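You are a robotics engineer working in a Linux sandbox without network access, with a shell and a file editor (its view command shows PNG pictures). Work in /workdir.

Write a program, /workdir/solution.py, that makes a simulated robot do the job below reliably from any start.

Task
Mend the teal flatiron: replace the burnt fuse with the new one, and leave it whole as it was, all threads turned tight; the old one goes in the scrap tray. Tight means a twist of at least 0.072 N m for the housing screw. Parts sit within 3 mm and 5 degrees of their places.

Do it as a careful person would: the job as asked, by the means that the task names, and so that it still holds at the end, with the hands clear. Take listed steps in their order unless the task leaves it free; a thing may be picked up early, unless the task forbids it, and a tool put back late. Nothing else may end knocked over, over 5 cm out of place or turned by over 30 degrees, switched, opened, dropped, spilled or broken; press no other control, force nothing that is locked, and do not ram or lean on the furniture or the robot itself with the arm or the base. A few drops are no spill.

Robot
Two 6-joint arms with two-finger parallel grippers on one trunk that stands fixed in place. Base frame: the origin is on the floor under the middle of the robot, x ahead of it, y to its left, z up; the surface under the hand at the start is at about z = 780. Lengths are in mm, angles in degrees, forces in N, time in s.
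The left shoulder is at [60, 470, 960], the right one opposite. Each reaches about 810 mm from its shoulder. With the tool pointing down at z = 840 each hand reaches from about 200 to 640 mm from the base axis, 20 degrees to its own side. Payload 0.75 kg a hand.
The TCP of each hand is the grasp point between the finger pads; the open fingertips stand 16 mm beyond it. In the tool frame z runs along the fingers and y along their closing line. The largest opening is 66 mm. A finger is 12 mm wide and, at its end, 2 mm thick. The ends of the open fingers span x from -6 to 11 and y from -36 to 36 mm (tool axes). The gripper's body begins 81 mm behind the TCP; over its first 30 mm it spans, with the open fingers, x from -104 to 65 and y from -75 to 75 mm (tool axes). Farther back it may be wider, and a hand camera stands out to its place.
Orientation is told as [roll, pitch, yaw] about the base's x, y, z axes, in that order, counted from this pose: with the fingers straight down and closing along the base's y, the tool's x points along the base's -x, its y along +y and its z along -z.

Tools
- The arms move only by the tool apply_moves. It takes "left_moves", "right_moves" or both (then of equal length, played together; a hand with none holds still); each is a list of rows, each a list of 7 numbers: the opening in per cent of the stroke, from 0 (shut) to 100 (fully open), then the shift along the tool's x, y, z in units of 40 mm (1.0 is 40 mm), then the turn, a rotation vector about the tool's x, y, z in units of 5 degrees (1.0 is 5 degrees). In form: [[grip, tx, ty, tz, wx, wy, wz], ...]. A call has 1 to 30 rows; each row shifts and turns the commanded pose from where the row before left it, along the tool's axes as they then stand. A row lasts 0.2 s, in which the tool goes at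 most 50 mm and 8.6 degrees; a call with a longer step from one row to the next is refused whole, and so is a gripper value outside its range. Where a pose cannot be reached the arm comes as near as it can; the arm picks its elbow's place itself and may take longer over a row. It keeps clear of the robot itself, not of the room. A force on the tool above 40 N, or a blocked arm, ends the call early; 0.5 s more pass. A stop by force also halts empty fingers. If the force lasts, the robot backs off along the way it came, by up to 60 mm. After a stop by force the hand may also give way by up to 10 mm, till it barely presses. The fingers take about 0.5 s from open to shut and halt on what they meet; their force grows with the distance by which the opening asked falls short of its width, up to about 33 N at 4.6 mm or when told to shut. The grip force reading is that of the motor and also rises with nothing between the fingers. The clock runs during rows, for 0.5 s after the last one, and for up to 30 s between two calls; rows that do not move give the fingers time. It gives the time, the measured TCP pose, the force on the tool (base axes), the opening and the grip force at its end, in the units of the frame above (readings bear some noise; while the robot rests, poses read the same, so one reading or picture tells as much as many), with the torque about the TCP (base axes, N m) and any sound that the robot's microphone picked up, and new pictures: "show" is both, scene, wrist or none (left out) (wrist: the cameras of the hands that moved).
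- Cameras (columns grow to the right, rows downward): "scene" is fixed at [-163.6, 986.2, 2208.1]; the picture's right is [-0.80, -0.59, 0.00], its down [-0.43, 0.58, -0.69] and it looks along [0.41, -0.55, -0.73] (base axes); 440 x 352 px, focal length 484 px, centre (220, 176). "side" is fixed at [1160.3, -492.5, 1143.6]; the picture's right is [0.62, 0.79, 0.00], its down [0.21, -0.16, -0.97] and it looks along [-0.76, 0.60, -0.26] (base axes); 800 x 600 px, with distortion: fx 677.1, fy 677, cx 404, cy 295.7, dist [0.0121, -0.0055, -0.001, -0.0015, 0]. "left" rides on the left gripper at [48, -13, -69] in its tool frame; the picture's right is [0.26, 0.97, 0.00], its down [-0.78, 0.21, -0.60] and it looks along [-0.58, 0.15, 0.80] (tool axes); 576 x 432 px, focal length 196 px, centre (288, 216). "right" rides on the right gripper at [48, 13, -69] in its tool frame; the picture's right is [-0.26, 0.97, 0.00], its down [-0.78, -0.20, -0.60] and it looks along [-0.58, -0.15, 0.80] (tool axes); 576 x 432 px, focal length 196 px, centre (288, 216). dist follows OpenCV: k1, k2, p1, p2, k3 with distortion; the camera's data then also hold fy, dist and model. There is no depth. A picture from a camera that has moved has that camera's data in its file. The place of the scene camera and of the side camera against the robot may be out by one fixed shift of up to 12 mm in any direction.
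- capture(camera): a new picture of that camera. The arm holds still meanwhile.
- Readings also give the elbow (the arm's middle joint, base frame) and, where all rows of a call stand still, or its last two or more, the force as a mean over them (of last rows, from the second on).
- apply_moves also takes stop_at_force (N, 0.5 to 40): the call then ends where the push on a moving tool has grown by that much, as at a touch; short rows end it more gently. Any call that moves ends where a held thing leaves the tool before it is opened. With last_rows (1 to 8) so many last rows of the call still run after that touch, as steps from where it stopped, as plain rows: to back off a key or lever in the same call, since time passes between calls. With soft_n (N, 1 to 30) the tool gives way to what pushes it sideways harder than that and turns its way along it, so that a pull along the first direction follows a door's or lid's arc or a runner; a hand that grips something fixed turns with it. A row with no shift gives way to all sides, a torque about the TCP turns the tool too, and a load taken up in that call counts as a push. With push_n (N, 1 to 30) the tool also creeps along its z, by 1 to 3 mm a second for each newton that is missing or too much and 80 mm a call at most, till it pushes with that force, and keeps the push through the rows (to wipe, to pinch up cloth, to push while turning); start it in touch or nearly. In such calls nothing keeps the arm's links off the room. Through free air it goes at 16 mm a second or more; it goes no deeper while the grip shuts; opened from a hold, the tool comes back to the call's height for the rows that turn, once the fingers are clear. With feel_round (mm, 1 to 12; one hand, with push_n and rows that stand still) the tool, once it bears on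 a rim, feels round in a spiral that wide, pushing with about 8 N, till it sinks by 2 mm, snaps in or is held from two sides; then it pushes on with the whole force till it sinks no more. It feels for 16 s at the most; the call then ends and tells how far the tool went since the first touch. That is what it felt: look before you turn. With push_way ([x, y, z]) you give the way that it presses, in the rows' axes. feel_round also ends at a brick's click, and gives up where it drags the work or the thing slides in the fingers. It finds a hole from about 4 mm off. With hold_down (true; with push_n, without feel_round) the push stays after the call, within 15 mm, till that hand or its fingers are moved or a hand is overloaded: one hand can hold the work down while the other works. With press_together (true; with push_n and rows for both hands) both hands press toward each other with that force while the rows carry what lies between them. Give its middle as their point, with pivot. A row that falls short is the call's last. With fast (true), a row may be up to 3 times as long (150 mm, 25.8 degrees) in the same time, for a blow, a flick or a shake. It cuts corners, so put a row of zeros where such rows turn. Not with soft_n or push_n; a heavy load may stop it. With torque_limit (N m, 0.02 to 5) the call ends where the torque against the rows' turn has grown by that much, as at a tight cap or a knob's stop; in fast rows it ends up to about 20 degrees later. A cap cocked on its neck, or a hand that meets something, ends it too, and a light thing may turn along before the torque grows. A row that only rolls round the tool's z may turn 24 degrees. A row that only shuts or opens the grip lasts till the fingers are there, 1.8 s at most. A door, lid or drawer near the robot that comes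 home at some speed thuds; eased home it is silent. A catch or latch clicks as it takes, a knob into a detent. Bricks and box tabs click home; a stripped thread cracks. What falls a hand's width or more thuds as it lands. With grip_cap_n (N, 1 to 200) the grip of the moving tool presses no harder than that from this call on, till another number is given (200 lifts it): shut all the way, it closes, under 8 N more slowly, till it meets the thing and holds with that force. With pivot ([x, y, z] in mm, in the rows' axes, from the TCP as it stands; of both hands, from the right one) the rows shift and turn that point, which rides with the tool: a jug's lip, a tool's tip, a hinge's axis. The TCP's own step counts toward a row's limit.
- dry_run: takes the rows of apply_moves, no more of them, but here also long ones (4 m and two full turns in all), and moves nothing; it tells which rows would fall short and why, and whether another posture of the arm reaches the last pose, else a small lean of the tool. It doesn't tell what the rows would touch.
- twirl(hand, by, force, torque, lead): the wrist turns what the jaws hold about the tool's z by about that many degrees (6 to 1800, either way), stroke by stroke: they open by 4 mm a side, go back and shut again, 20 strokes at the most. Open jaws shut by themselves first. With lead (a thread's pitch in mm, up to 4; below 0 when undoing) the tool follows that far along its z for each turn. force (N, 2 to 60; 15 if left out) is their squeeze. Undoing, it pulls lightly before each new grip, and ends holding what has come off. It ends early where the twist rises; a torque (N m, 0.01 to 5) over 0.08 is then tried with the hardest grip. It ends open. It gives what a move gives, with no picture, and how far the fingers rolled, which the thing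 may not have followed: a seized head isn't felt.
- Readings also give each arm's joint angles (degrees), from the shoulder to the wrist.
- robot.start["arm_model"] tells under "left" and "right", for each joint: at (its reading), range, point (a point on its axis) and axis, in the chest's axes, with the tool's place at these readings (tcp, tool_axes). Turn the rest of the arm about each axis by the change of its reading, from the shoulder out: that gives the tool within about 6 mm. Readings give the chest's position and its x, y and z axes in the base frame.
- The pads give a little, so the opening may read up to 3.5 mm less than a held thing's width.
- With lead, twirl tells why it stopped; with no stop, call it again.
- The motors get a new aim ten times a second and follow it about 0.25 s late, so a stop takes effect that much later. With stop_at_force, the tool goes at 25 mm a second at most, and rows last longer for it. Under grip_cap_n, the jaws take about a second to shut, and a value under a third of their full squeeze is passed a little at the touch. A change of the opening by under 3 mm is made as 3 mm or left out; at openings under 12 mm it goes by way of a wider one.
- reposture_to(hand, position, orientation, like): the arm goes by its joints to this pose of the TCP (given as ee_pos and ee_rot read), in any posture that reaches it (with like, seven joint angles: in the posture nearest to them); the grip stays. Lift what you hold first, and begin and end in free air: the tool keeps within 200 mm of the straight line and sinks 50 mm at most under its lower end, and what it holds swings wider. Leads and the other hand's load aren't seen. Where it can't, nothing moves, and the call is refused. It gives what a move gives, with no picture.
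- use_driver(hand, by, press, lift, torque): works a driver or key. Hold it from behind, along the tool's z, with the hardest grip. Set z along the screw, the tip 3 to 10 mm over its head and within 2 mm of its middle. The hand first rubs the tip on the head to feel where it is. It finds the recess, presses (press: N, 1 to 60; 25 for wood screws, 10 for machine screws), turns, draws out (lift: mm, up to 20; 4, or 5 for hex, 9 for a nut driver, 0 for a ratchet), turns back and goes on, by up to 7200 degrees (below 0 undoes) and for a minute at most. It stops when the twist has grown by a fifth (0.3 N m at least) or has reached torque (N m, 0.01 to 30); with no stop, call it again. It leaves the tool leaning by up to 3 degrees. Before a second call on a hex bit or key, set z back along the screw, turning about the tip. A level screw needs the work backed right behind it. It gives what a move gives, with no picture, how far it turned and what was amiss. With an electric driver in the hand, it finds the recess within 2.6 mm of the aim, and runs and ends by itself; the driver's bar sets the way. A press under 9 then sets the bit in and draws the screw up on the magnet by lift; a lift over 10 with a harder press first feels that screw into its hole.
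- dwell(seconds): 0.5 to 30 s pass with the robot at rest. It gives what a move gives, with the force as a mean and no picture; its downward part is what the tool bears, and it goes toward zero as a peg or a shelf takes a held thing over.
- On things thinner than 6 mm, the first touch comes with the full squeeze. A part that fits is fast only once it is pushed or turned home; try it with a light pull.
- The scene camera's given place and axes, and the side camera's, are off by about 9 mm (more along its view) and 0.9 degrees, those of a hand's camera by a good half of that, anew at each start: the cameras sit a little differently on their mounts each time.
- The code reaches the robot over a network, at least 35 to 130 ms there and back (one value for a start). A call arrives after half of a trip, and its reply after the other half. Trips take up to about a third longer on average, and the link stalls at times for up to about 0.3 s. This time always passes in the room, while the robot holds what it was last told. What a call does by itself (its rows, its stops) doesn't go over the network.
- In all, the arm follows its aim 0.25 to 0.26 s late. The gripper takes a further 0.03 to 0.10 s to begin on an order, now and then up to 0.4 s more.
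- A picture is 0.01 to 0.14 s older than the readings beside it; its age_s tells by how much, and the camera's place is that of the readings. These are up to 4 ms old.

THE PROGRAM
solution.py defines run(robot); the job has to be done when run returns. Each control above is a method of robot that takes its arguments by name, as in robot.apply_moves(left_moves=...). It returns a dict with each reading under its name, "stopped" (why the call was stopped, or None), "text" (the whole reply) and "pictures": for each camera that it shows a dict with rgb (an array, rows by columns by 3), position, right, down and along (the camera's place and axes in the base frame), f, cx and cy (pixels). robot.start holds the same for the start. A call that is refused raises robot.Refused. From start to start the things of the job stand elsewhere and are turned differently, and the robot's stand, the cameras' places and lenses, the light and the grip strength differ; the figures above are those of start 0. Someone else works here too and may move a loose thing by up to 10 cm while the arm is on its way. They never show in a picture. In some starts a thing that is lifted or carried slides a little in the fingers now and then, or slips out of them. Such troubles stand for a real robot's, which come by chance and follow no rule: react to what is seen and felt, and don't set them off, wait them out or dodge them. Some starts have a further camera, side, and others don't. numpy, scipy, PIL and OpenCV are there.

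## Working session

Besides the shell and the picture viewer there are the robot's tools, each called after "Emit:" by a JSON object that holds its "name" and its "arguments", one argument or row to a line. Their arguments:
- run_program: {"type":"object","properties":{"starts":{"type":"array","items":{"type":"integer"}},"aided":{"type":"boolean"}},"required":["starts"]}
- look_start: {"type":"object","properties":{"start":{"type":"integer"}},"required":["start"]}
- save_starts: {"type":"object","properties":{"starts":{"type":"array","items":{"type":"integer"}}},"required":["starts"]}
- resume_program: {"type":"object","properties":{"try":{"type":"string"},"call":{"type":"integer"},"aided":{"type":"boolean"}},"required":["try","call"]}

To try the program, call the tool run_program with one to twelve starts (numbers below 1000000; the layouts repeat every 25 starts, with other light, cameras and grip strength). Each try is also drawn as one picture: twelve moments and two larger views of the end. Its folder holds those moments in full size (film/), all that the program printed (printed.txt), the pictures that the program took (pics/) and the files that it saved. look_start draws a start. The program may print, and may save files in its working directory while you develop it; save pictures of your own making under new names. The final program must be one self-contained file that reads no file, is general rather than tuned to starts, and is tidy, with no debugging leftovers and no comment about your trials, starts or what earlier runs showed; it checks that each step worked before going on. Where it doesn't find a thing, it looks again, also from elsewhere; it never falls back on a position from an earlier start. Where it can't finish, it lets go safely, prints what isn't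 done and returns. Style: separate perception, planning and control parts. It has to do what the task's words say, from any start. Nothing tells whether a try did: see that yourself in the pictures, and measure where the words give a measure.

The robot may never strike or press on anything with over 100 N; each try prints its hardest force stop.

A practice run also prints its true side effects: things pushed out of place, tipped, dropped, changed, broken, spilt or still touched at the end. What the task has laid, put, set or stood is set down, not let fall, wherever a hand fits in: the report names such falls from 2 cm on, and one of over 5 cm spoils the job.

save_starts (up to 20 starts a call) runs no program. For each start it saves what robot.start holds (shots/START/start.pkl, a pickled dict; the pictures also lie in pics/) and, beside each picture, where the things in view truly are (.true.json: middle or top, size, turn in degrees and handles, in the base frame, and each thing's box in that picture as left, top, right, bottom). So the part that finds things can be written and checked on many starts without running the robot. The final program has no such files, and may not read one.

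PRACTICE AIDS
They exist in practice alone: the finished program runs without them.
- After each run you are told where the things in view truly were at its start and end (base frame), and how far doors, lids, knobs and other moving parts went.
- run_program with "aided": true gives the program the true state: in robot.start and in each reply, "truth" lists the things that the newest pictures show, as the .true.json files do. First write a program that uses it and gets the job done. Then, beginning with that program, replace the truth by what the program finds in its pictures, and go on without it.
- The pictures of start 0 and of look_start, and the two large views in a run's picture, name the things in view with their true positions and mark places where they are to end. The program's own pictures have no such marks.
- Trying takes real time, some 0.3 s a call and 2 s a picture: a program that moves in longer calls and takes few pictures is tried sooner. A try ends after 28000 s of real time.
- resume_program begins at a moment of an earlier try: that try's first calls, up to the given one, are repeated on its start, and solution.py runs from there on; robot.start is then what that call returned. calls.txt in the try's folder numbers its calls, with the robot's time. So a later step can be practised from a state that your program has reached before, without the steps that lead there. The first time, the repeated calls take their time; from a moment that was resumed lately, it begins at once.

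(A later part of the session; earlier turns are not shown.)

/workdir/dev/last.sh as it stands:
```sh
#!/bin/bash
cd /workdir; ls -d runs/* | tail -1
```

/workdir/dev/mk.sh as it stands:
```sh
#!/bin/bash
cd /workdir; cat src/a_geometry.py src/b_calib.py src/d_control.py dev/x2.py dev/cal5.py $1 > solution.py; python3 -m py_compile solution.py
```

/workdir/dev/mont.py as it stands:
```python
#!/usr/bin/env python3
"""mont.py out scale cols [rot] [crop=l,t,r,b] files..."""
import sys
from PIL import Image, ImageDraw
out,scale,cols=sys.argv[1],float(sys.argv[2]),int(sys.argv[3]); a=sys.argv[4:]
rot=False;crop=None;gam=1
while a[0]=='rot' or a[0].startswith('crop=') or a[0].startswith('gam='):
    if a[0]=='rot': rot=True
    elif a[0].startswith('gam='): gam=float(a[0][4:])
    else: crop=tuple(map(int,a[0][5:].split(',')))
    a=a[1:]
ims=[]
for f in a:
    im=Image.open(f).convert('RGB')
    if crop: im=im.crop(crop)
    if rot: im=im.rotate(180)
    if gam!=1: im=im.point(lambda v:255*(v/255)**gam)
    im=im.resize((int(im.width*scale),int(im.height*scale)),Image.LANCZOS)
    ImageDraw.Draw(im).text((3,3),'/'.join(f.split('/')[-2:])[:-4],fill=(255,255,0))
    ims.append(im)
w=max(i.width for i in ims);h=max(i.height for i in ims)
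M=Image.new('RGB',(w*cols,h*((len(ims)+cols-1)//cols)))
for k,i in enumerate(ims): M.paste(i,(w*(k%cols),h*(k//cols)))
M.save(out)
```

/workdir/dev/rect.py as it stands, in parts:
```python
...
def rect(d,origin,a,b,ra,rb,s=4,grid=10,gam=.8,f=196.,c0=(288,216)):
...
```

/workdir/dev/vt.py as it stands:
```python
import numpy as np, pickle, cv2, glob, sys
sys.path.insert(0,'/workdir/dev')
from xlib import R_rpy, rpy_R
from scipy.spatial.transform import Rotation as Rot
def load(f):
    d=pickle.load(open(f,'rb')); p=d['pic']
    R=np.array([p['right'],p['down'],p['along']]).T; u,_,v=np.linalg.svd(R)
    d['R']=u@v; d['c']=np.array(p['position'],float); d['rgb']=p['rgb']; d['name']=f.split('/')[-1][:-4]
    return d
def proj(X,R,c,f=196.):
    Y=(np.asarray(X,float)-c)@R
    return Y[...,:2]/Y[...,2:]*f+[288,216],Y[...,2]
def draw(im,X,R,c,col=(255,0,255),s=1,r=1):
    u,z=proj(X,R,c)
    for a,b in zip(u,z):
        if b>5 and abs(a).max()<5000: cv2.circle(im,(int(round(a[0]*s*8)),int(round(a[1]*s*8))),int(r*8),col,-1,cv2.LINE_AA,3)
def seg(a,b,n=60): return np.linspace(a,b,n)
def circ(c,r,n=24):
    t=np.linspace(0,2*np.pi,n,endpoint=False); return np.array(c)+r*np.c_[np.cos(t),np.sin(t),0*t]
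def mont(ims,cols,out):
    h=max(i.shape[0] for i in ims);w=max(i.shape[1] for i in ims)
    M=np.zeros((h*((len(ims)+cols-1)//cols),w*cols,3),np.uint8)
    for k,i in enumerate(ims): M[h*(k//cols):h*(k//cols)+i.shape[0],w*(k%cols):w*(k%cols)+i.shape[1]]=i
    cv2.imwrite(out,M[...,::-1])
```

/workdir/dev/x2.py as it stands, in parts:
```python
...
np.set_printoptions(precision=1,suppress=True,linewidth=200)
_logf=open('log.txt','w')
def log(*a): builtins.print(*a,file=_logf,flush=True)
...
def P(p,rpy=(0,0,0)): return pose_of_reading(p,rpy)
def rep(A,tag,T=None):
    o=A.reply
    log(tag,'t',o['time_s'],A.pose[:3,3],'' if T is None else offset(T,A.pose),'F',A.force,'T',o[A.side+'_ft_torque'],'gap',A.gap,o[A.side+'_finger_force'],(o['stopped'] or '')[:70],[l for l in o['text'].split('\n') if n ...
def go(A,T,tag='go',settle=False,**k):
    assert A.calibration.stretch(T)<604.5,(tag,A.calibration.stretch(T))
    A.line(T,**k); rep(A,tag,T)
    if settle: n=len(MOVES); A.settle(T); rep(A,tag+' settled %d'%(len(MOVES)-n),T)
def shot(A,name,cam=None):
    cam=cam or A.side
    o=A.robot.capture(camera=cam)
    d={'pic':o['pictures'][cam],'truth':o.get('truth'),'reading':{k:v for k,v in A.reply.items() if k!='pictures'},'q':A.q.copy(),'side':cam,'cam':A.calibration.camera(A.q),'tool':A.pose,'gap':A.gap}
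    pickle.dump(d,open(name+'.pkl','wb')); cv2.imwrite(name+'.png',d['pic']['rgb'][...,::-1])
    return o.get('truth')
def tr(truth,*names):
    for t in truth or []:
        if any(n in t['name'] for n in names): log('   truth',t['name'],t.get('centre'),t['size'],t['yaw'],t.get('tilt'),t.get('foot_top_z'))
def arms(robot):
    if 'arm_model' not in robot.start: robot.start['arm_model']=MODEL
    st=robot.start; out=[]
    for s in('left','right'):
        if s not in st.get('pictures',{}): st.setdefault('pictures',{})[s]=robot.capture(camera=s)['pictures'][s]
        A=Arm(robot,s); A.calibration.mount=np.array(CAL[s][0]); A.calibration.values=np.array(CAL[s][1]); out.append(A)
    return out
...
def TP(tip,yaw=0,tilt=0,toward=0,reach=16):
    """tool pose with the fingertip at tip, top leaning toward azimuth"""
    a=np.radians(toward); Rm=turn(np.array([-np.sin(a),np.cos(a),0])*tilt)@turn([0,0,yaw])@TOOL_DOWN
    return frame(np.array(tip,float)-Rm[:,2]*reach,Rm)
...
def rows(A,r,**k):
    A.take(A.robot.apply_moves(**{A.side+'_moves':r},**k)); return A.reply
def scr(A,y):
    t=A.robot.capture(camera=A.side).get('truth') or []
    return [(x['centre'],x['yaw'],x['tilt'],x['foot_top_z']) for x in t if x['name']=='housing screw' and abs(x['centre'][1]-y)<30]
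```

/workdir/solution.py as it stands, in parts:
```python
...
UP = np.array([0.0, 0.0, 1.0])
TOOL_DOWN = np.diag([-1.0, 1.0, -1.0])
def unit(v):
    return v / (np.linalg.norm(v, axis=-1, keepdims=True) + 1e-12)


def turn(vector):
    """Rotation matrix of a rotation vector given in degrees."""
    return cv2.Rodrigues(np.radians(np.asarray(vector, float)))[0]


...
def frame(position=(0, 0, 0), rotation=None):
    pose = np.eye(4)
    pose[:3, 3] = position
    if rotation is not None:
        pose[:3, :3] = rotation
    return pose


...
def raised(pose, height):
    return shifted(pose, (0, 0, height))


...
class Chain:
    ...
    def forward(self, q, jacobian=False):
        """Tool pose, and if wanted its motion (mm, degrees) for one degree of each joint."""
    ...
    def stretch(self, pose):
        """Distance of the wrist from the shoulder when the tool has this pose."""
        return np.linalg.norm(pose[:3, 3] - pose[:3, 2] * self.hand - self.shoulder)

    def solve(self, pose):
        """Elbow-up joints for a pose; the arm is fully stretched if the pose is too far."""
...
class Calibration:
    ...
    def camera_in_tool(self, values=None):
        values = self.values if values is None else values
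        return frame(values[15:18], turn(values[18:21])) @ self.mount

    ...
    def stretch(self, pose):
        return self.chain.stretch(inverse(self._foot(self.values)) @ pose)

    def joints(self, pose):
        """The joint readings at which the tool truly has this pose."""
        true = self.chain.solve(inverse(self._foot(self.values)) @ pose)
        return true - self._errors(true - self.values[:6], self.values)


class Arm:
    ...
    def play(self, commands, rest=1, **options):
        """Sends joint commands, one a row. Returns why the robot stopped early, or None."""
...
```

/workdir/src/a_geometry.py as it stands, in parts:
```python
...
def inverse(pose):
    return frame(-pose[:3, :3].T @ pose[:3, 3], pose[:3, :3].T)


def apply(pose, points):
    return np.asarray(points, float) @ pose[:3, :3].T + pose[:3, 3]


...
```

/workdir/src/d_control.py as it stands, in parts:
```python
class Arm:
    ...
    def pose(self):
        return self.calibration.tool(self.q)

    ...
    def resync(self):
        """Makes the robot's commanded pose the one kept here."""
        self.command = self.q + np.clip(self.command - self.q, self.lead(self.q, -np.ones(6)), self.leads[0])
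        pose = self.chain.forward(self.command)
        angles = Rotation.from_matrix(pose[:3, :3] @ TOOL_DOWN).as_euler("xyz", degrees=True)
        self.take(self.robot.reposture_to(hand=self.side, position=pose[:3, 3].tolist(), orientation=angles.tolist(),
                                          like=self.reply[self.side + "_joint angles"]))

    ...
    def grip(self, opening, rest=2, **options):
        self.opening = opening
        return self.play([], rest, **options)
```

```bash
cd /workdir; D=$(dev/last.sh); cat $D/log.txt | cut -c1-200 ; tail -1 $D/calls.txt;  dev/mont.py v/a.png 2.4 4 crop=200,130,380,270 $D/s?.png
```

```text
go t 444.1 [353.9 221.9 874.6] [ 0.6  0.3  0.1 -0.  -0.1  0.1] F [1.3 0.8 9.5] T [0.1, 0.11, 0.0] gap 8.1 23.3  
[([353.0, 221.0, 855.0], -169.0, 0, [848.0, 863.0])]
[([353.0, 221.0, 855.0], -169.0, 0, [848.0, 863.0])]
go t 448.0 [352.5 227.3 897. ] [-0.8  1.3 -2.1  0.2  0.2 -0.1] F [ 0.   0.3 -2.5] T [-0.09, -0.07, 0.0] gap 14.0 0.0  
[([353.0, 221.0, 855.0], -169.0, 0, [848.0, 863.0])]
go t 450.0 [352.8 260.  997.9] [-1.2  0.  -2.1  0.   0.2  0.1] F [-0.3 -0.1 -1.9] T [-0.12, -0.09, 0.04] gap 14.0 0.1  
go t 451.6 [300.5 329.1 998.7] [ 0.5 -0.9 -1.3  0.3 -0.  -0.1] F [ 3.3 -2.4  0.7] T [-0.01, -0.11, 0.01] gap 14.0 0.2  
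go t 456.6 [355.2   8.1 972.9] [-0.8 -0.1 -5.7 -0.9  0.3  0. ] F [-5.2 -6.8 -2. ] T [0.08, -0.06, -0.01] gap 13.7 0.1  
go t 458.6 [355.2  25.4 885.9] [-0.8 -1.6 -4.6 -0.5  0.4  0.2] F [1.1 1.1 1.6] T [-0.09, 0.05, 0.0] gap 13.7 0.0  
go t 460.2 [354.8  27.2 871. ] [-1.2 -2.9 -4.8 -0.6  0.4  0.1] F [ 0.2 -1.5  4.7] T [-0.14, 0.08, 0.03] gap 14.0 0.6  
go settled 2 t 462.1 [355.5  29.8 874.6] [-0.5 -0.3 -1.2 -0.  -0.3 -0. ] F [ 1.2  2.6 -0.8] T [-0.03, 0.03, -0.06] gap 13.7 0.1  
go t 463.3 [355.4  30.7 871.1] [-0.6 -0.4  0.2  0.2  0.1  0.3] F [-4.5 -5.1  3.5] T [0.05, -0.1, -0.03] gap 13.7 0.1  
back t 464.4 [357.7  30.1 872.9]  F [ -6.7 -11.2  12.3] T [0.77, -0.95, 0.61] gap 14.6 2.3  
0 472.2 [360.2  29.3 872.5] [ -6.6 -12.3  11.8] 14.0 [([357.0, 33.0, 851.0], -127.0, 0, [844.0, 859.0])] [ 1.2  3.  16.9] ['heard: pop']
1 479.1 [360.   29.1 872.4] [ -5.5 -10.7   9.6] 14.0 [([356.0, 33.0, 851.0], -4.0, 0, [844.0, 859.0])] [ 1.4  3.8 16.8] []
2 486.9 [360.7  29.5 872.8] [-2.9 -9.1 14. ] 13.7 [([356.0, 33.0, 852.0], 139.0, 0, [844.0, 859.0])] [ 2.1  4.3 16.1] []
3 494.7 [360.3  29.3 872.6] [ -3.5 -10.4  12.2] 13.7 [([356.0, 33.0, 852.0], -99.0, 0, [844.0, 859.0])] [ 1.7  4.  16. ] []
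4 502.7 [360.2  29.5 872.3] [-1.9 -8.  12. ] 14.0 [([356.0, 33.0, 852.0], 54.0, 0, [844.0, 859.0])] [ 1.8  3.9 15.7] []
5 510.6 [360.   29.1 872.1] [-5.  -8.7  9.9] 13.7 [([356.0, 33.0, 852.0], 178.0, 0, [845.0, 860.0])] [ 1.2  3.9 15.6] []
6 518.5 [358.8  28.1 871.6] [ -5.3 -11.5   7.2] 13.7 [([356.0, 33.0, 852.0], -33.0, 0, [845.0, 860.0])] [-0.3  3.3 15.3] []
7 526.1 [359.   28.3 871.8] [-3.  -7.5  7.3] 14.0 [([356.0, 33.0, 853.0], 113.0, 0, [845.0, 860.0])] [-0.2  3.5 14.4] []
8 533.9 [358.9  28.2 871.6] [-3.5 -8.9  8. ] 13.7 [([356.0, 33.0, 853.0], -91.0, 0, [846.0, 861.0])] [-0.3  3.4 14.3] []
9 541.6 [359.4  28.7 871.8] [-3.8 -8.7  9.1] 14.0 [([356.0, 33.0, 853.0], 46.0, 0, [846.0, 861.0])] [ 0.3  3.7 14.3] []
10 549.4 [358.9  28.4 871.3] [ -4.5 -10.6   8.1] 14.0 [([356.0, 33.0, 854.0], -159.0, 0, [846.0, 861.0])] [-0.4  3.4 13. ] []
11 557.5 [359.8  29.5 872.3] [ 0.  -2.4 10.2] 14.0 [([356.0, 33.0, 854.0], 2.0, 0, [847.0, 862.0])] [ 1.3  3.7 13.7] []
12 566.1 [358.   28.2 871.4] [-5.9 -8.9  2.2] 14.0 [([356.0, 33.0, 854.0], 134.0, 0, [847.0, 862.0])] [-1.   2.7 13.2] []
13 573.8 [358.3  28.3 871.8] [-4.5 -8.1  6.7] 14.0 [([356.0, 33.0, 855.0], -68.0, 0, [847.0, 862.0])] [-0.8  3.1 12.5] []
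376 574.0 s capture
```

View /workdir/v/a.png

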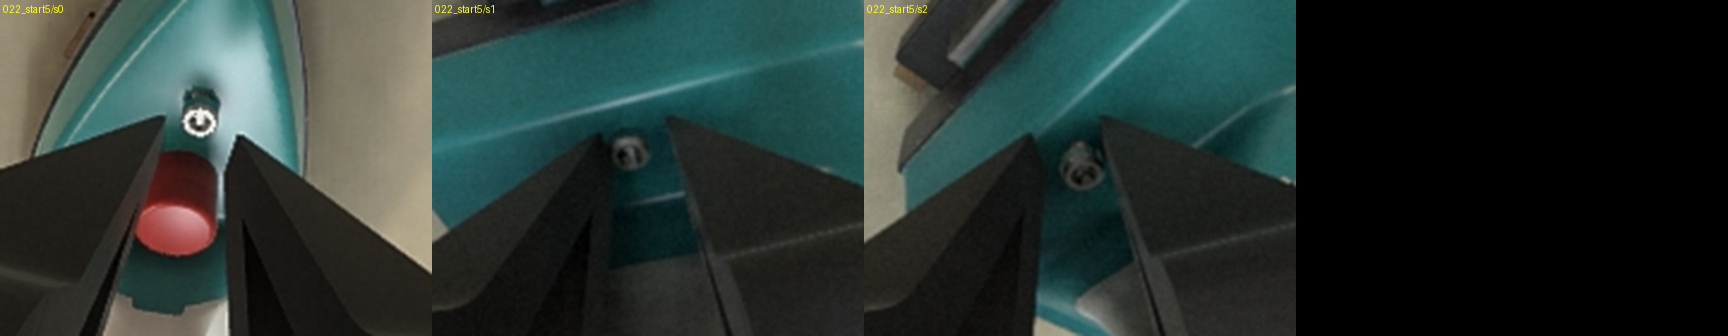

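```bash
cd /workdir
cat > dev/e14.py <<'EOF'
def run(robot):
    L,R=arms(robot); L.opening=14; R.opening=14; L.resync()
    rows(R,[[21,0,0,-.02,0,0,-3]]+[[21,0,0,0,0,0,0]]); rep(R,'mid')
    Z=[0,0,0,0,0]
    for k in range(4):
        st=[[0,0]+Z]+[[0]+Z+[-4]]*2+[[0,0]+Z]+[[21,0]+Z]+[[21]+Z+[4]]*2+[[21,0]+Z]
        rows(R,st*3); o=R.reply; s=scr(R,32)
        log(k,o['time_s'],R.pose[:3,3],R.force,R.gap,s,apply(inverse(R.pose),np.array(s[0][0])+[0,0,5]) if s else '',[l for l in o['text'].split('\n') if 'heard' in l or 'stopped' in l])
        if o['stopped']: break
    rows(R,[[21,0,0,-.25,0,0,-1]]*3); R.resync()
    go(R,TP([355,-60,950],90,18,-90)); go(R,TP([300,-120,950],60,25,-120))
    Y=[0,0,-90]
    L.grip(60); c=[355,120]
    go(L,P(c+[980],Y)); go(L,P(c+[945],Y)); go(L,P(c+[915],Y),step=5,settle=True)
    L.grip(0,grip_cap_n=200); rep(L,'grip'); tr(shot(L,'g2'),'housing','needle')
    for k in range(1,4):
        go(L,P(c+[915+k*5],Y),'up',step=2)
    tr(shot(L,'g3'),'housing','needle','skirt','sole','tank'); shot(L,'g3s','side')
    if L.force[2]>-8:
        go(L,P(c+[990],Y),'up',step=5); tr(shot(L,'g4'),'housing','needle','skirt','sole','tank'); shot(L,'g4s','side')
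EOF
dev/mk.sh dev/e14.py
```

```text
(no output)
```

Emit:
{"name": "resume_program", "arguments": {
  "try": "022_start5",
  "call": 376,
  "aided": true
}}

```text
start 5: the program ran to its end; ended at 631 s after 31 calls; force stops 0; side effects: ti housing is still touched; picture: runs/023_start5/film.png
truly, at the start (base frame, mm): black skirt middle [355.0, 133.0, 818.0], turned 90.0 degrees; teal housing middle [354.0, 132.0, 874.0], turned 90.0 degrees; new fuse middle [461.0, -13.0, 800.0], turned -53.0 degrees; housing screw middle [355.0, 214.0, 850.0], turned 90.0 degrees; red steam needle middle [355.0, 187.0, 841.0], turned 90.0 degrees; white heel rest middle [355.0, 16.0, 856.0], turned 90.0 degrees; scrap top [415.0, -190.0, 797.0], turned -90.0 degrees; cross screwdriver middle [300.0, -150.0, 808.0], turned -90.0 degrees; scrap tray middle [415.0, -190.0, 804.0], turned -90.0 degrees; grey soleplate middle [355.0, 118.0, 822.0], turned 90.0 degrees; iron job board middle [415.0, 120.0, 791.0], turned -90.0 degrees
truly, at the end (base frame, mm): black skirt middle [354.0, 140.0, 818.0], turned 91.0 degrees; pale blue tank middle [355.0, 125.0, 835.0], turned 91.0 degrees; teal housing middle [351.0, 137.0, 942.0], turned 90.0 degrees; new fuse middle [460.0, -11.0, 800.0], turned -53.0 degrees; housing screw middle [352.0, 28.0, 922.0], turned -18.0 degrees; housing screw middle [351.0, 218.0, 914.0], turned -162.0 degrees; red steam needle middle [351.0, 191.0, 906.0], turned 90.0 degrees; white heel rest middle [497.0, 419.0, 837.0], turned 91.0 degrees; scrap top [415.0, -189.0, 797.0], turned -90.0 degrees; cross screwdriver middle [300.0, -149.0, 808.0], turned -90.0 degrees; grey soleplate middle [354.0, 124.0, 822.0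], turned 91.0 degrees; iron job board middle [414.0, 122.0, 791.0], turned -90.0 degrees; scrap tray middle [414.0, -189.0, 804.0], turned -90.0 degrees
```

```bash
cd /workdir; D=$(dev/last.sh); cat $D/log.txt | cut -c1-200 ; tail -1 $D/calls.txt;  dev/mont.py v/a.png 2.4 2 crop=250,80,560,400 $D/g?s.png
```

```text
mid t 575.9 [357.6  28.  871.4]  F [-2.5 -2.6  4.5] T [-0.14, 0.07, 0.0] gap 13.7 0.1  
0 582.9 [358.6  29.6 871.7] [ 0.2 -2.5  2.6] 14.0 [([356.0, 33.0, 855.0], 38.0, 0, [847.0, 863.0])] [-0.3  2.7 12.1] []
1 590.1 [358.9  29.8 871.6] [-0.7 -2.1  3.6] 14.0 [([355.0, 32.0, 855.0], 127.0, 0, [848.0, 863.0])] [ 1.2  3.7 11.8] []
2 597.3 [358.1  29.3 871.7] [-1.6 -3.2  1.5] 13.7 [([356.0, 32.0, 855.0], -134.0, 0, [848.0, 863.0])] [ 0.3  2.1 12. ] []
3 604.9 [359.5  29.4 871.4] [0.5 0.8 3. ] 14.0 [([356.0, 31.0, 855.0], -26.0, 0, [848.0, 863.0])] [ 1.6  3.2 11.5] []
go t 609.0 [353.8 -65.1 961.6] [-1.2 -0.1 -3.6 -0.5  0.2  0.1] F [4.1 5.1 1.1] T [-0.08, 0.03, 0.06] gap 14.0 0.1  
go t 610.8 [ 297.4 -125.8  962.5] [ 0.8  0.  -2.  -0.5  0.1 -0.1] F [3.3 3.5 0.1] T [-0.06, 0.1, 0.0] gap 14.0 0.0  
go t 614.8 [354.5 121.2 978.4] [-0.5  1.2 -1.6  0.4  0.1  0.2] F [-2.3  3.6 -0.7] T [-0.08, -0.1, 0.01] gap 59.9 0.0  
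go t 616.0 [352.6 120.1 942.7] [-2.4  0.1 -2.3  0.3  0.3 -0.2] F [ 1.1 -1.4  1.7] T [0.14, 0.05, -0.02] gap 59.9 0.2  
go t 618.0 [354.  120.8 911.4] [-1.   0.8 -3.6  0.7  0.6 -0.2] F [ 0.3 -0.9  1.7] T [0.09, 0.08, -0.01] gap 59.9 0.1  
go settled 2 t 620.0 [354.7 120.2 914.3] [-0.3  0.2 -0.7 -0.1  0.1 -0.3] F [ 3.3 -3.3  0.1] T [0.13, 0.02, 0.0] gap 59.9 0.1  
grip t 621.4 [355.2 120.3 914.5]  F [ 2.8 -3.6 -0. ] T [0.06, 0.13, 0.01] gap 29.7 32.5  
   truth teal housing [354.0, 138.0, 874.0] [247.0, 119.0, 105.0] 91.0 0 [821.0, 927.0]
   truth housing screw [356.0, 31.0, 855.0] [9.0, 9.0, 15.0] -26.0 0 [848.0, 863.0]
   truth housing screw [352.0, 220.0, 855.0] [9.0, 9.0, 15.0] -168.0 0 [848.0, 863.0]
   truth red steam needle [353.0, 192.0, 841.0] [22.0, 22.0, 66.0] 90.0 0 [808.0, 874.0]
up t 622.9 [354.8 121.1 916.9] [-0.2  1.1 -3.1  0.1  0.4  0. ] F [ 1.1  0.1 -4.9] T [-0.05, -0.2, -0.04] gap 29.7 32.5  
up t 624.7 [354.7 121.9 920.4] [-0.3  1.9 -4.6  0.7  0.4  0.1] F [-1.   1.7 -7.5] T [-0.21, -0.09, -0.06] gap 29.4 32.6  
up t 626.5 [354.2 121.5 923.5] [-0.8  1.5 -6.5  0.9  0.6  0.1] F [ 0.4  1.1 -4.9] T [-0.05, -0.06, -0.04] gap 29.4 33.2  
   truth black skirt [354.0, 140.0, 818.0] [249.0, 122.0, 35.0] 91.0 0 [800.0, 836.0]
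   truth teal housing [352.0, 138.0, 883.0] [247.0, 119.0, 105.0] 91.0 3 [825.0, 941.0]
   truth housing screw [354.0, 29.0, 864.0] [9.0, 9.0, 15.0] -18.0 3 [856.0, 871.0]
   truth housing screw [352.0, 219.0, 856.0] [9.0, 9.0, 15.0] -167.0 3 [848.0, 863.0]
   truth red steam needle [352.0, 192.0, 847.0] [22.0, 22.0, 66.0] 89.0 1 [814.0, 881.0]
   truth grey soleplate [354.0, 124.0, 822.0] [253.0, 106.0, 58.0] 91.0 0 [792.0, 851.0]
up t 630.4 [353.6 120.4 982. ] [-1.4  0.4 -8.   1.   0.8 -0.2] F [ 1.  -0.8 -5.2] T [-0.07, -0.09, 0.0] gap 29.4 32.4  
   truth black skirt [354.0, 140.0, 818.0] [249.0, 122.0, 35.0] 91.0 0 [800.0, 836.0]
   truth pale blue tank [355.0, 125.0, 835.0] [165.0, 100.0, 26.0] 91.0 0 [821.0, 848.0]
   truth teal housing [351.0, 137.0, 942.0] [247.0, 119.0, 105.0] 90.0 2 [883.0, 1000.0]
   truth housing screw [352.0, 28.0, 922.0] [9.0, 9.0, 15.0] -18.0 2 [914.0, 930.0]
   truth housing screw [351.0, 218.0, 914.0] [9.0, 9.0, 15.0] -162.0 2 [906.0, 922.0]
   truth red steam needle [351.0, 191.0, 906.0] [22.0, 22.0, 66.0] 90.0 2 [872.0, 939.0]
   truth grey soleplate [354.0, 124.0, 822.0] [253.0, 106.0, 58.0] 91.0 0 [792.0, 851.0]
407 630.6 s capture
```

View /workdir/v/a.png

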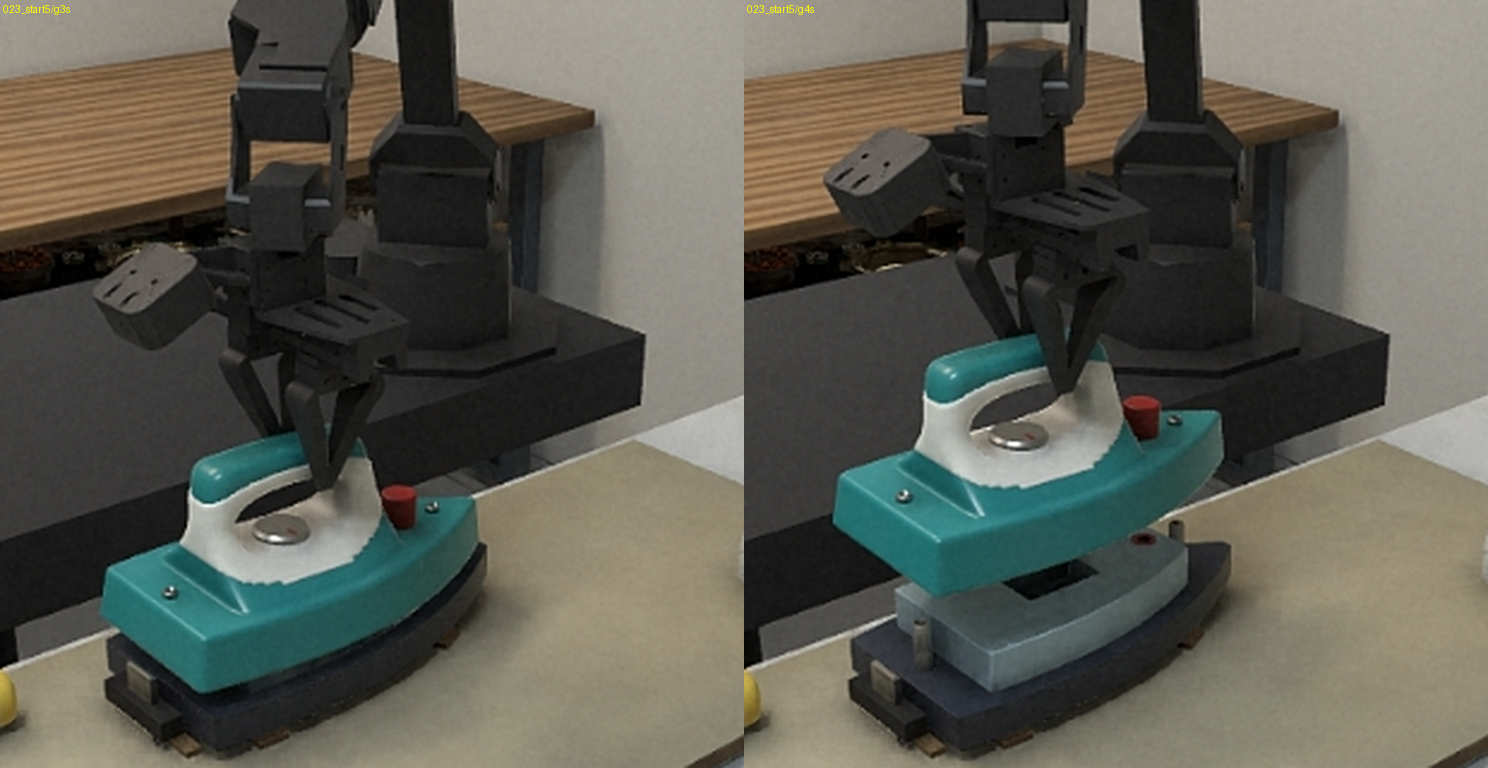

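```bash
cd /workdir
cat >> dev/x2.py <<'EOF'
def look_pose(A,target,az,el,dist,spin=0,above=22):
    """tool pose whose camera sees target `above` degrees over the picture's middle, from azimuth/elevation"""
    a,e=np.radians([az,el]); d=np.array([np.cos(a)*np.cos(e),np.sin(a)*np.cos(e),np.sin(e)])
    z=-d; x=unit(np.cross(z,UP)) if el<89.9 else np.array([-np.sin(a),np.cos(a),0]); y=np.cross(z,x)
    C=frame(np.array(target)+d*dist,np.c_[x,y,z]@turn([0,0,spin])@turn([-above,0,0]))
    return C@inverse(A.calibration.camera_in_tool())
def views(A,target,name,specs,floor=880):
    n=0
    for sp in specs:
        T=look_pose(A,target,*sp); q=A.calibration.joints(T)
        low=min(apply(T,[[0,-36,16],[0,36,16],[-104,-30,-60],[-104,30,-60],[20,75,-58],[20,-75,-58],[55,0,-60]])[:,2])
        if A.calibration.stretch(T)>595 or low<floor or abs(q[3])>100 or abs(q[5])>170 or q[4]>120 or q[4]<12: log('skip',sp); continue
        pose=A.chain.forward(q); ang=Rotation.from_matrix(pose[:3,:3]@TOOL_DOWN).as_euler('xyz',degrees=True)
        N=int(np.abs(q-A.command).max()/7)+2; c0=A.command.copy(); path=[]
        for i in range(N):
            s=(i+1)/N; path.append(A.chain.solve(raised(A.chain.forward(c0+(q-c0)*s),0*np.sin(np.pi*s))))
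        A.play(path); shot(A,'%s%02d'%(name,n)); n+=1
EOF
cat > dev/e15.py <<'EOF'
def run(robot):
    L,R=arms(robot); L.opening=0; L.resync(); R.resync(); R.grip(66)
    Y=[0,0,-90]
    go(L,P([355,140,1010],Y)); go(L,P([420,330,1010],[0,0,-135])); go(L,P([400,335,930],[0,0,-178]));  go(L,P([400,335,905],[0,0,-178]),step=5)
    tr(shot(L,'p0'),'housing','needle')
    for z in (898,893,888,883):
        go(L,P([400,335,z],[0,0,-178]),step=2.5); tr(shot(L,'p1'),'teal','needle')
    L.grip(60); go(L,P([400,335,980],[0,0,-178]),step=15); tr(shot(L,'p2'),'housing','needle'); shot(L,'p2s','side')
    go(L,P([380,200,1000],Y))
    C=[354,125,835]
    views(L,C,'t',[(90,88,200,0),(90,65,190,0),(60,55,190,0),(120,55,190,0),(150,50,190,0),(180,45,190,0),(180,65,170,0),(180,88,170,0),(215,55,190,0),(250,65,190,0)],floor=890)
    shot(L,'ts','side')
EOF
dev/mk.sh dev/e15.py; python3 - <<'EOF'
exec(open('/workdir/solution.py').read().replace("_logf=open('log.txt','w')","import sys;_logf=sys.stdout"))
import types
S=pickle.load(open('shots/5/start.pkl','rb')); L,R=arms(types.SimpleNamespace(start=S))
for sp in [(90,88,200,0),(90,65,190,0),(60,55,190,0),(120,55,190,0),(150,50,190,0),(180,45,190,0),(180,65,170,0),(180,88,170,0),(215,55,190,0),(250,65,190,0)]:
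    T=look_pose(L,[354,125,835],*sp); print(sp,T[:3,3],T[:3,2].round(2),L.calibration.joints(T),round(L.calibration.stretch(T)))
for p,r in (([420,330,1010],[0,0,-135]),([400,335,930],[0,0,-178])): print(L.calibration.joints(P(p,r)))
EOF
```

```text
(90, 88, 200, 0) [357.7 161.1 957.5] [ 0.  -0.3 -1. ] [ -40.8    7.9  101.4  -14.2   58.8 -109.5] 426
(90, 65, 190, 0) [357.7 201.9 924.6] [ 0.  -0.6 -0.8] [-25.7   4.1 122.  -52.2  46.2 -65.4] 343
(60, 55, 190, 0) [402.8 202.2 909.9] [-0.4 -0.7 -0.6] [-18.   25.7  97.6 -50.4  76.  -41.1] 441
(120, 55, 190, 0) [311.6 205.9 909.9] [ 0.4 -0.7 -0.6] [ -38.1   -7.5  146.8 -115.8   17.6  -33.3] 227
(150, 50, 190, 0) [271.5 176.9 901.6] [ 0.7 -0.4 -0.6] [-73.2  -1.4 146.7 106.6  36.1  56.7] 228
(180, 45, 190, 0) [251.1 128.7 892.9] [ 0.9  0.  -0.5] [-87.7  19.  121.7  71.6  65.9  58.5] 344
(180, 65, 170, 0) [285.6 128.7 906.4] [ 0.6  0.  -0.8] [-74.9  11.4 116.2  51.3  53.   87.5] 367
(180, 88, 170, 0) [318.9 128.7 927.5] [ 0.3  0.  -1. ] [-60.3  11.9 102.1  17.8  58.1 126.4] 424
(215, 55, 190, 0) [277.1  75.7 909.9] [ 0.6  0.4 -0.6] [-79.7  35.2  80.9  44.1  89.9  69.3] 496
(250, 65, 190, 0) [324.3  54.  924.6] [ 0.2  0.6 -0.8] [-68.   54.1  37.5  28.6 116.5  63.3] 590
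[-21.5   4.5  93.8   0.1  80.5 113.9]
[-21.9   5.2 108.9   0.1  64.7 156.4]
```

```bash
cd /workdir && sed -i 's/views(L,C,.*/views(L,C,"t",[(180,88,170,0),(250,70,180,0),(215,55,190,0),(180,65,170,0),(180,45,190,0),(135,70,190,0),(90,70,210,0),(50,65,220,0),(90,88,200,0),(0,80,190,180),(-30,70,190,180)],floor=862)/' dev/e15.py && dev/mk.sh dev/e15.py; python3 - <<'EOF'
exec(open('/workdir/solution.py').read().replace("_logf=open('log.txt','w')","import sys;_logf=sys.stdout"))
import types
S=pickle.load(open('shots/5/start.pkl','rb')); L,R=arms(types.SimpleNamespace(start=S))
for sp in [(180,88,170,0),(250,70,180,0),(215,55,190,0),(180,65,170,0),(180,45,190,0),(135,70,190,0),(90,70,210,0),(50,65,220,0),(90,88,200,0),(0,80,190,180),(-30,70,190,180)]:
    T=look_pose(L,[354,125,835],*sp); print(sp,T[:3,3],T[:3,2].round(2),L.calibration.joints(T),round(L.calibration.stretch(T)),min(apply(T,[[0,-36,16],[0,36,16],[-104,-30,-60],[-104,30,-60],[20,75,-58],[20,-75,-58],[55,0,-60]])[:,2]))
EOF
```

```text
(180, 88, 170, 0) [318.9 128.7 927.5] [ 0.3  0.  -1. ] [-60.3  11.9 102.1  17.8  58.1 126.4] 424 909.2567237071048
(250, 70, 180, 0) [328.2  64.9 921.5] [ 0.2  0.5 -0.8] [-66.3  47.4  48.9  24.6 108.2  61.2] 573 902.9228452290763
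(215, 55, 190, 0) [277.1  75.7 909.9] [ 0.6  0.4 -0.6] [-79.7  35.2  80.9  44.1  89.9  69.3] 496 865.853657882222
(180, 65, 170, 0) [285.6 128.7 906.4] [ 0.6  0.  -0.8] [-74.9  11.4 116.2  51.3  53.   87.5] 367 883.182773451104
(180, 45, 190, 0) [251.1 128.7 892.9] [ 0.9  0.  -0.5] [-87.7  19.  121.7  71.6  65.9  58.5] 344 829.4609137905645
(135, 70, 190, 0) [308.  176.2 930.9] [ 0.4 -0.4 -0.8] [-53.1  -7.2 131.9  15.1  20.4 174.6] 298 912.3197714369353
(90, 70, 210, 0) [357.7 200.6 949.7] [ 0.  -0.6 -0.8] [-28.1   1.3 117.4 -40.8  49.5 -78.9] 362 931.1136238526535
(50, 65, 220, 0) [414.4 191.2 951.8] [-0.4 -0.5 -0.8] [-22.6  25.4  83.8 -38.   84.5 -49. ] 487 928.4981628029367
(90, 88, 200, 0) [357.7 161.1 957.5] [ 0.  -0.3 -1. ] [ -40.8    7.9  101.4  -14.2   58.8 -109.5] 426 939.2384485176776
(0, 80, 190, 180) [342.4 128.7 952.5] [ 0.1  0.  -1. ] [-52.8  16.   89.3   4.7  71.1 141. ] 469 935.4688618288576
(-30, 70, 190, 180) [363.6 123.7 952.7] [-0.1  0.1 -1. ] [-48.7  24.5  76.1  -1.   83.4 176.6] 510 936.1874093683558
```

```bash
cd /workdir && sed -i 's/views(L,C,.*/views(L,C,"t",[(90,88,200,0),(50,65,220,0),(90,70,210,0),(120,62,200,0),(180,55,190,0),(215,58,190,0),(250,70,180,0),(180,65,170,0),(180,88,170,0),(0,80,190,180),(30,62,200,180)],floor=855)/' dev/e15.py && dev/mk.sh dev/e15.py
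```

```text
(no output)
```

Emit:
{"name": "resume_program", "arguments": {
  "try": "023_start5",
  "call": 407,
  "aided": true
}}

```text
start 5: the program ran to its end; ended at 693 s after 47 calls; force stops 0; side effects: none; picture: runs/024_start5/film.png
truly, at the start (base frame, mm): black skirt middle [355.0, 133.0, 818.0], turned 90.0 degrees; teal housing middle [354.0, 132.0, 874.0], turned 90.0 degrees; new fuse middle [461.0, -13.0, 800.0], turned -53.0 degrees; housing screw middle [355.0, 214.0, 850.0], turned 90.0 degrees; red steam needle middle [355.0, 187.0, 841.0], turned 90.0 degrees; white heel rest middle [355.0, 16.0, 856.0], turned 90.0 degrees; scrap top [415.0, -190.0, 797.0], turned -90.0 degrees; cross screwdriver middle [300.0, -150.0, 808.0], turned -90.0 degrees; scrap tray middle [415.0, -190.0, 804.0], turned -90.0 degrees; grey soleplate middle [355.0, 118.0, 822.0], turned 90.0 degrees; iron job board middle [415.0, 120.0, 791.0], turned -90.0 degrees
truly, at the end (base frame, mm): black skirt middle [354.0, 140.0, 818.0], turned 91.0 degrees; pale blue tank middle [355.0, 125.0, 835.0], turned 91.0 degrees; teal housing middle [415.0, 337.0, 846.0], turned 2.0 degrees; new fuse middle [460.0, -11.0, 800.0], turned -53.0 degrees; housing screw middle [307.0, 331.0, 821.0], turned -105.0 degrees; housing screw middle [496.0, 339.0, 823.0], turned 110.0 degrees; red steam needle middle [470.0, 339.0, 824.0], turned -4.0 degrees; white heel rest middle [555.0, 401.0, 818.0], turned -180.0 degrees; scrap top [415.0, -189.0, 797.0], turned -90.0 degrees; cross screwdriver middle [300.0, -149.0, 808.0], turned -90.0 degrees; grey soleplate middle [354.0, 124.0, 822.0], turned 91.0 degrees; iron job board middle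 [414.0, 122.0, 791.0], turned -90.0 degrees; scrap tray middle [414.0, -189.0, 804.0], turned -90.0 degrees; iron leaflet middle [695.0, 400.0, 913.0], turned -90.0 degrees
```

```bash
cd /workdir; D=$(dev/last.sh); cat $D/log.txt | cut -c1-200 ; tail -1 $D/calls.txt;  dev/mont.py v/a.png 1.3 3 crop=90,20,490,320 gam=0.8 $D/t??.png
```

```text
go t 635.1 [ 356.2  141.9 1002.4] [ 1.2  1.9 -7.6  0.9  0.8  0.1] F [ 2.4 -3.3 -2.2] T [-0.09, -0.09, 0.0] gap 29.4 33.2  
go t 637.5 [ 419.   329.7 1005.5] [-1.  -0.3 -4.5  0.4  0.8 -0.1] F [ 3.2 -1.6 -2.4] T [0.08, -0.05, 0.0] gap 29.4 32.9  
go t 639.7 [398.7 334.4 926.9] [-1.3 -0.6 -3.1  0.1  0.4  0.1] F [ 0.   0.7 10.1] T [0.05, 0.21, -0.04] gap 29.4 32.9  
go t 641.5 [398.2 335.3 900.7] [-1.8  0.3 -4.3  0.2  0.5  0.2] F [ 1.5 -0.4  1.5] T [-0.07, 0.21, -0.02] gap 29.4 32.8  
   truth teal housing [419.0, 338.0, 864.0] [247.0, 119.0, 105.0] 3.0 9 [792.0, 935.0]
   truth housing screw [315.0, 333.0, 824.0] [9.0, 9.0, 15.0] -105.0 9 [816.0, 832.0]
   truth housing screw [502.0, 341.0, 852.0] [9.0, 9.0, 15.0] 110.0 9 [844.0, 860.0]
   truth red steam needle [476.0, 340.0, 839.0] [22.0, 22.0, 66.0] 2.0 9 [804.0, 873.0]
go t 642.8 [398.1 335.8 894.2] [-1.9  0.8 -3.8  0.1  0.4  0.2] F [0.8 1.1 2.1] T [-0.06, 0.28, -0.02] gap 29.4 33.0  
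   truth teal housing [417.0, 338.0, 856.0] [247.0, 119.0, 105.0] 3.0 5 [792.0, 920.0]
   truth red steam needle [473.0, 339.0, 828.0] [22.0, 22.0, 66.0] 2.0 5 [794.0, 862.0]
go t 643.9 [399.9 335.4 889.2] [-0.1  0.4 -3.8  0.   0.4 -0. ] F [0.9 0.3 0.6] T [0.08, 0.27, -0.03] gap 29.4 32.9  
   truth teal housing [417.0, 337.0, 850.0] [247.0, 119.0, 105.0] 2.0 3 [792.0, 909.0]
   truth red steam needle [472.0, 338.0, 827.0] [22.0, 22.0, 66.0] 2.0 6 [792.0, 861.0]
go t 645.0 [398.8 335.5 886.8] [-1.2  0.5 -1.2  0.1  0.2  0.2] F [ 1.8 -0.1  1.6] T [-0.11, 0.25, 0.03] gap 29.4 33.0  
   truth teal housing [415.0, 337.0, 848.0] [247.0, 119.0, 105.0] 2.0 1 [792.0, 903.0]
   truth red steam needle [470.0, 338.0, 827.0] [22.0, 22.0, 66.0] 2.0 11 [792.0, 861.0]
go t 646.3 [398.7 335.7 885.1] [-1.3  0.7  2.1  0.1 -0.   0.2] F [-3.8  3.9 16. ] T [-0.03, 0.21, 0.07] gap 29.4 33.1  
   truth teal housing [415.0, 337.0, 846.0] [247.0, 119.0, 105.0] 2.0 0 [792.0, 899.0]
   truth red steam needle [470.0, 339.0, 824.0] [22.0, 22.0, 66.0] -4.0 26 [788.0, 860.0]
go t 651.1 [399.6 334.7 977.6] [-0.4 -0.3 -2.4  0.   0.1 -0.2] F [ 0.   0.2 -2.5] T [-0.02, -0.14, -0.01] gap 59.4 0.1  
   truth teal housing [415.0, 337.0, 846.0] [247.0, 119.0, 105.0] 2.0 0 [792.0, 899.0]
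   truth housing screw [307.0, 331.0, 821.0] [9.0, 9.0, 15.0] -105.0 0 [813.0, 828.0]
   truth housing screw [496.0, 339.0, 823.0] [9.0, 9.0, 15.0] 110.0 0 [815.0, 830.0]
   truth red steam needle [470.0, 339.0, 824.0] [22.0, 22.0, 66.0] -4.0 26 [788.0, 860.0]
go t 654.8 [379.7 199.7 995.9] [-0.3 -0.3 -4.1  0.3  0.1  0.1] F [-3.3  2.9 -1. ] T [-0.13, -0.08, 0.02] gap 59.4 0.0  
454 693.2 s capture
```

View /workdir/v/a.png

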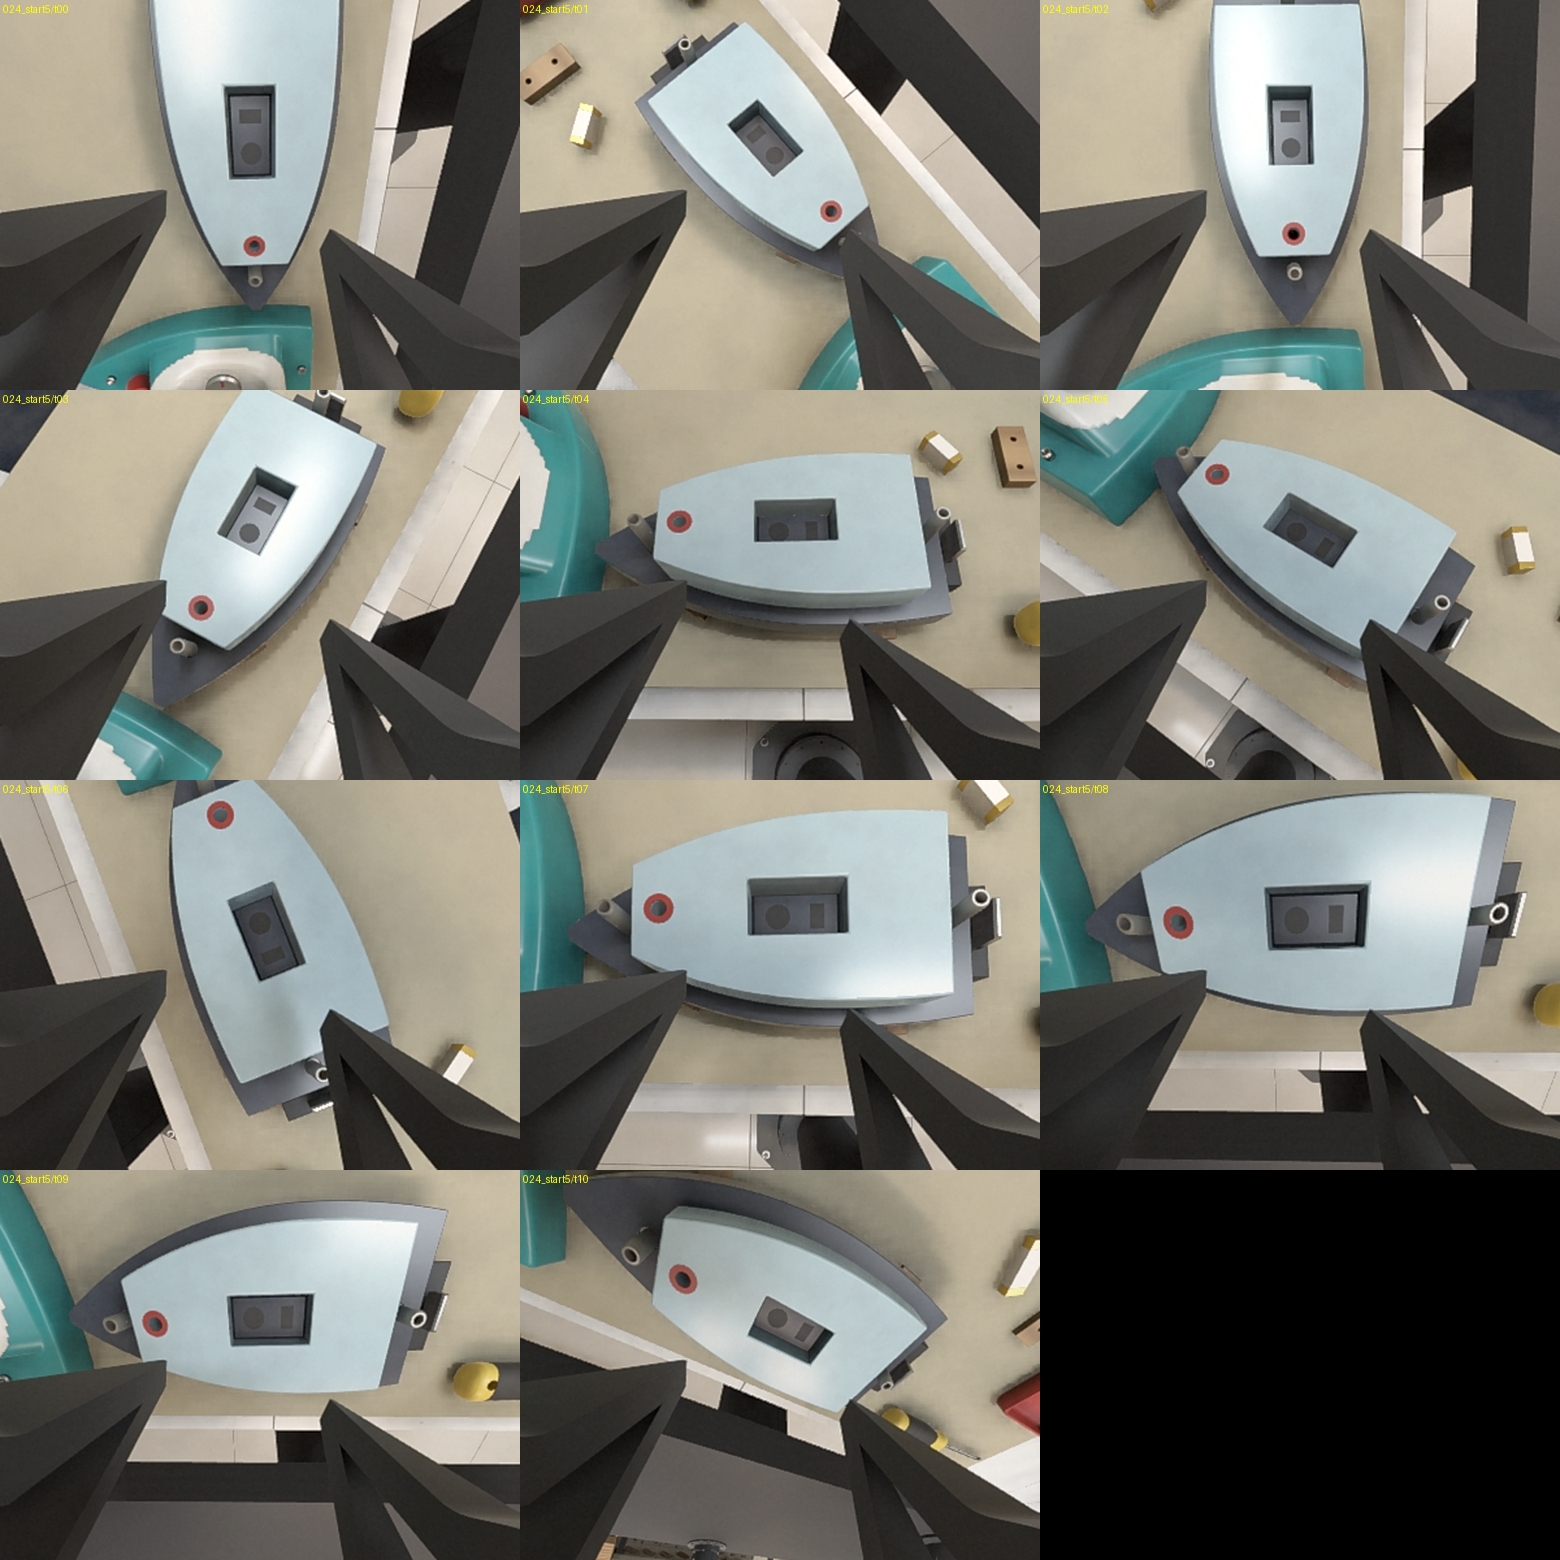

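```bash
cd /workdir
cat >> dev/rect.py <<'EOF'
def loadc(f):
    d=load(f); d['R']=d['cam'][:3,:3]; d['c']=d['cam'][:3,3]; return d
EOF
python3 - <<'EOF'
import sys; sys.path.insert(0,'dev')
from rect import *
a=np.radians(91); ex=np.array([np.sin(a),-np.cos(a),0]); ey=np.array([np.cos(a),np.sin(a),0])
ims=[rect(loadc('runs/024_start5/t%02d.pkl'%k),[354.3,139.7,z],ey,-ex,(-150,130),(-70,70),s=3.3) for k,z in((8,848),(9,848),(2,848),(8,836),(9,821),(7,851))]
mont(ims,2,'v/a.png')
EOF
```

```text
(no output)
```

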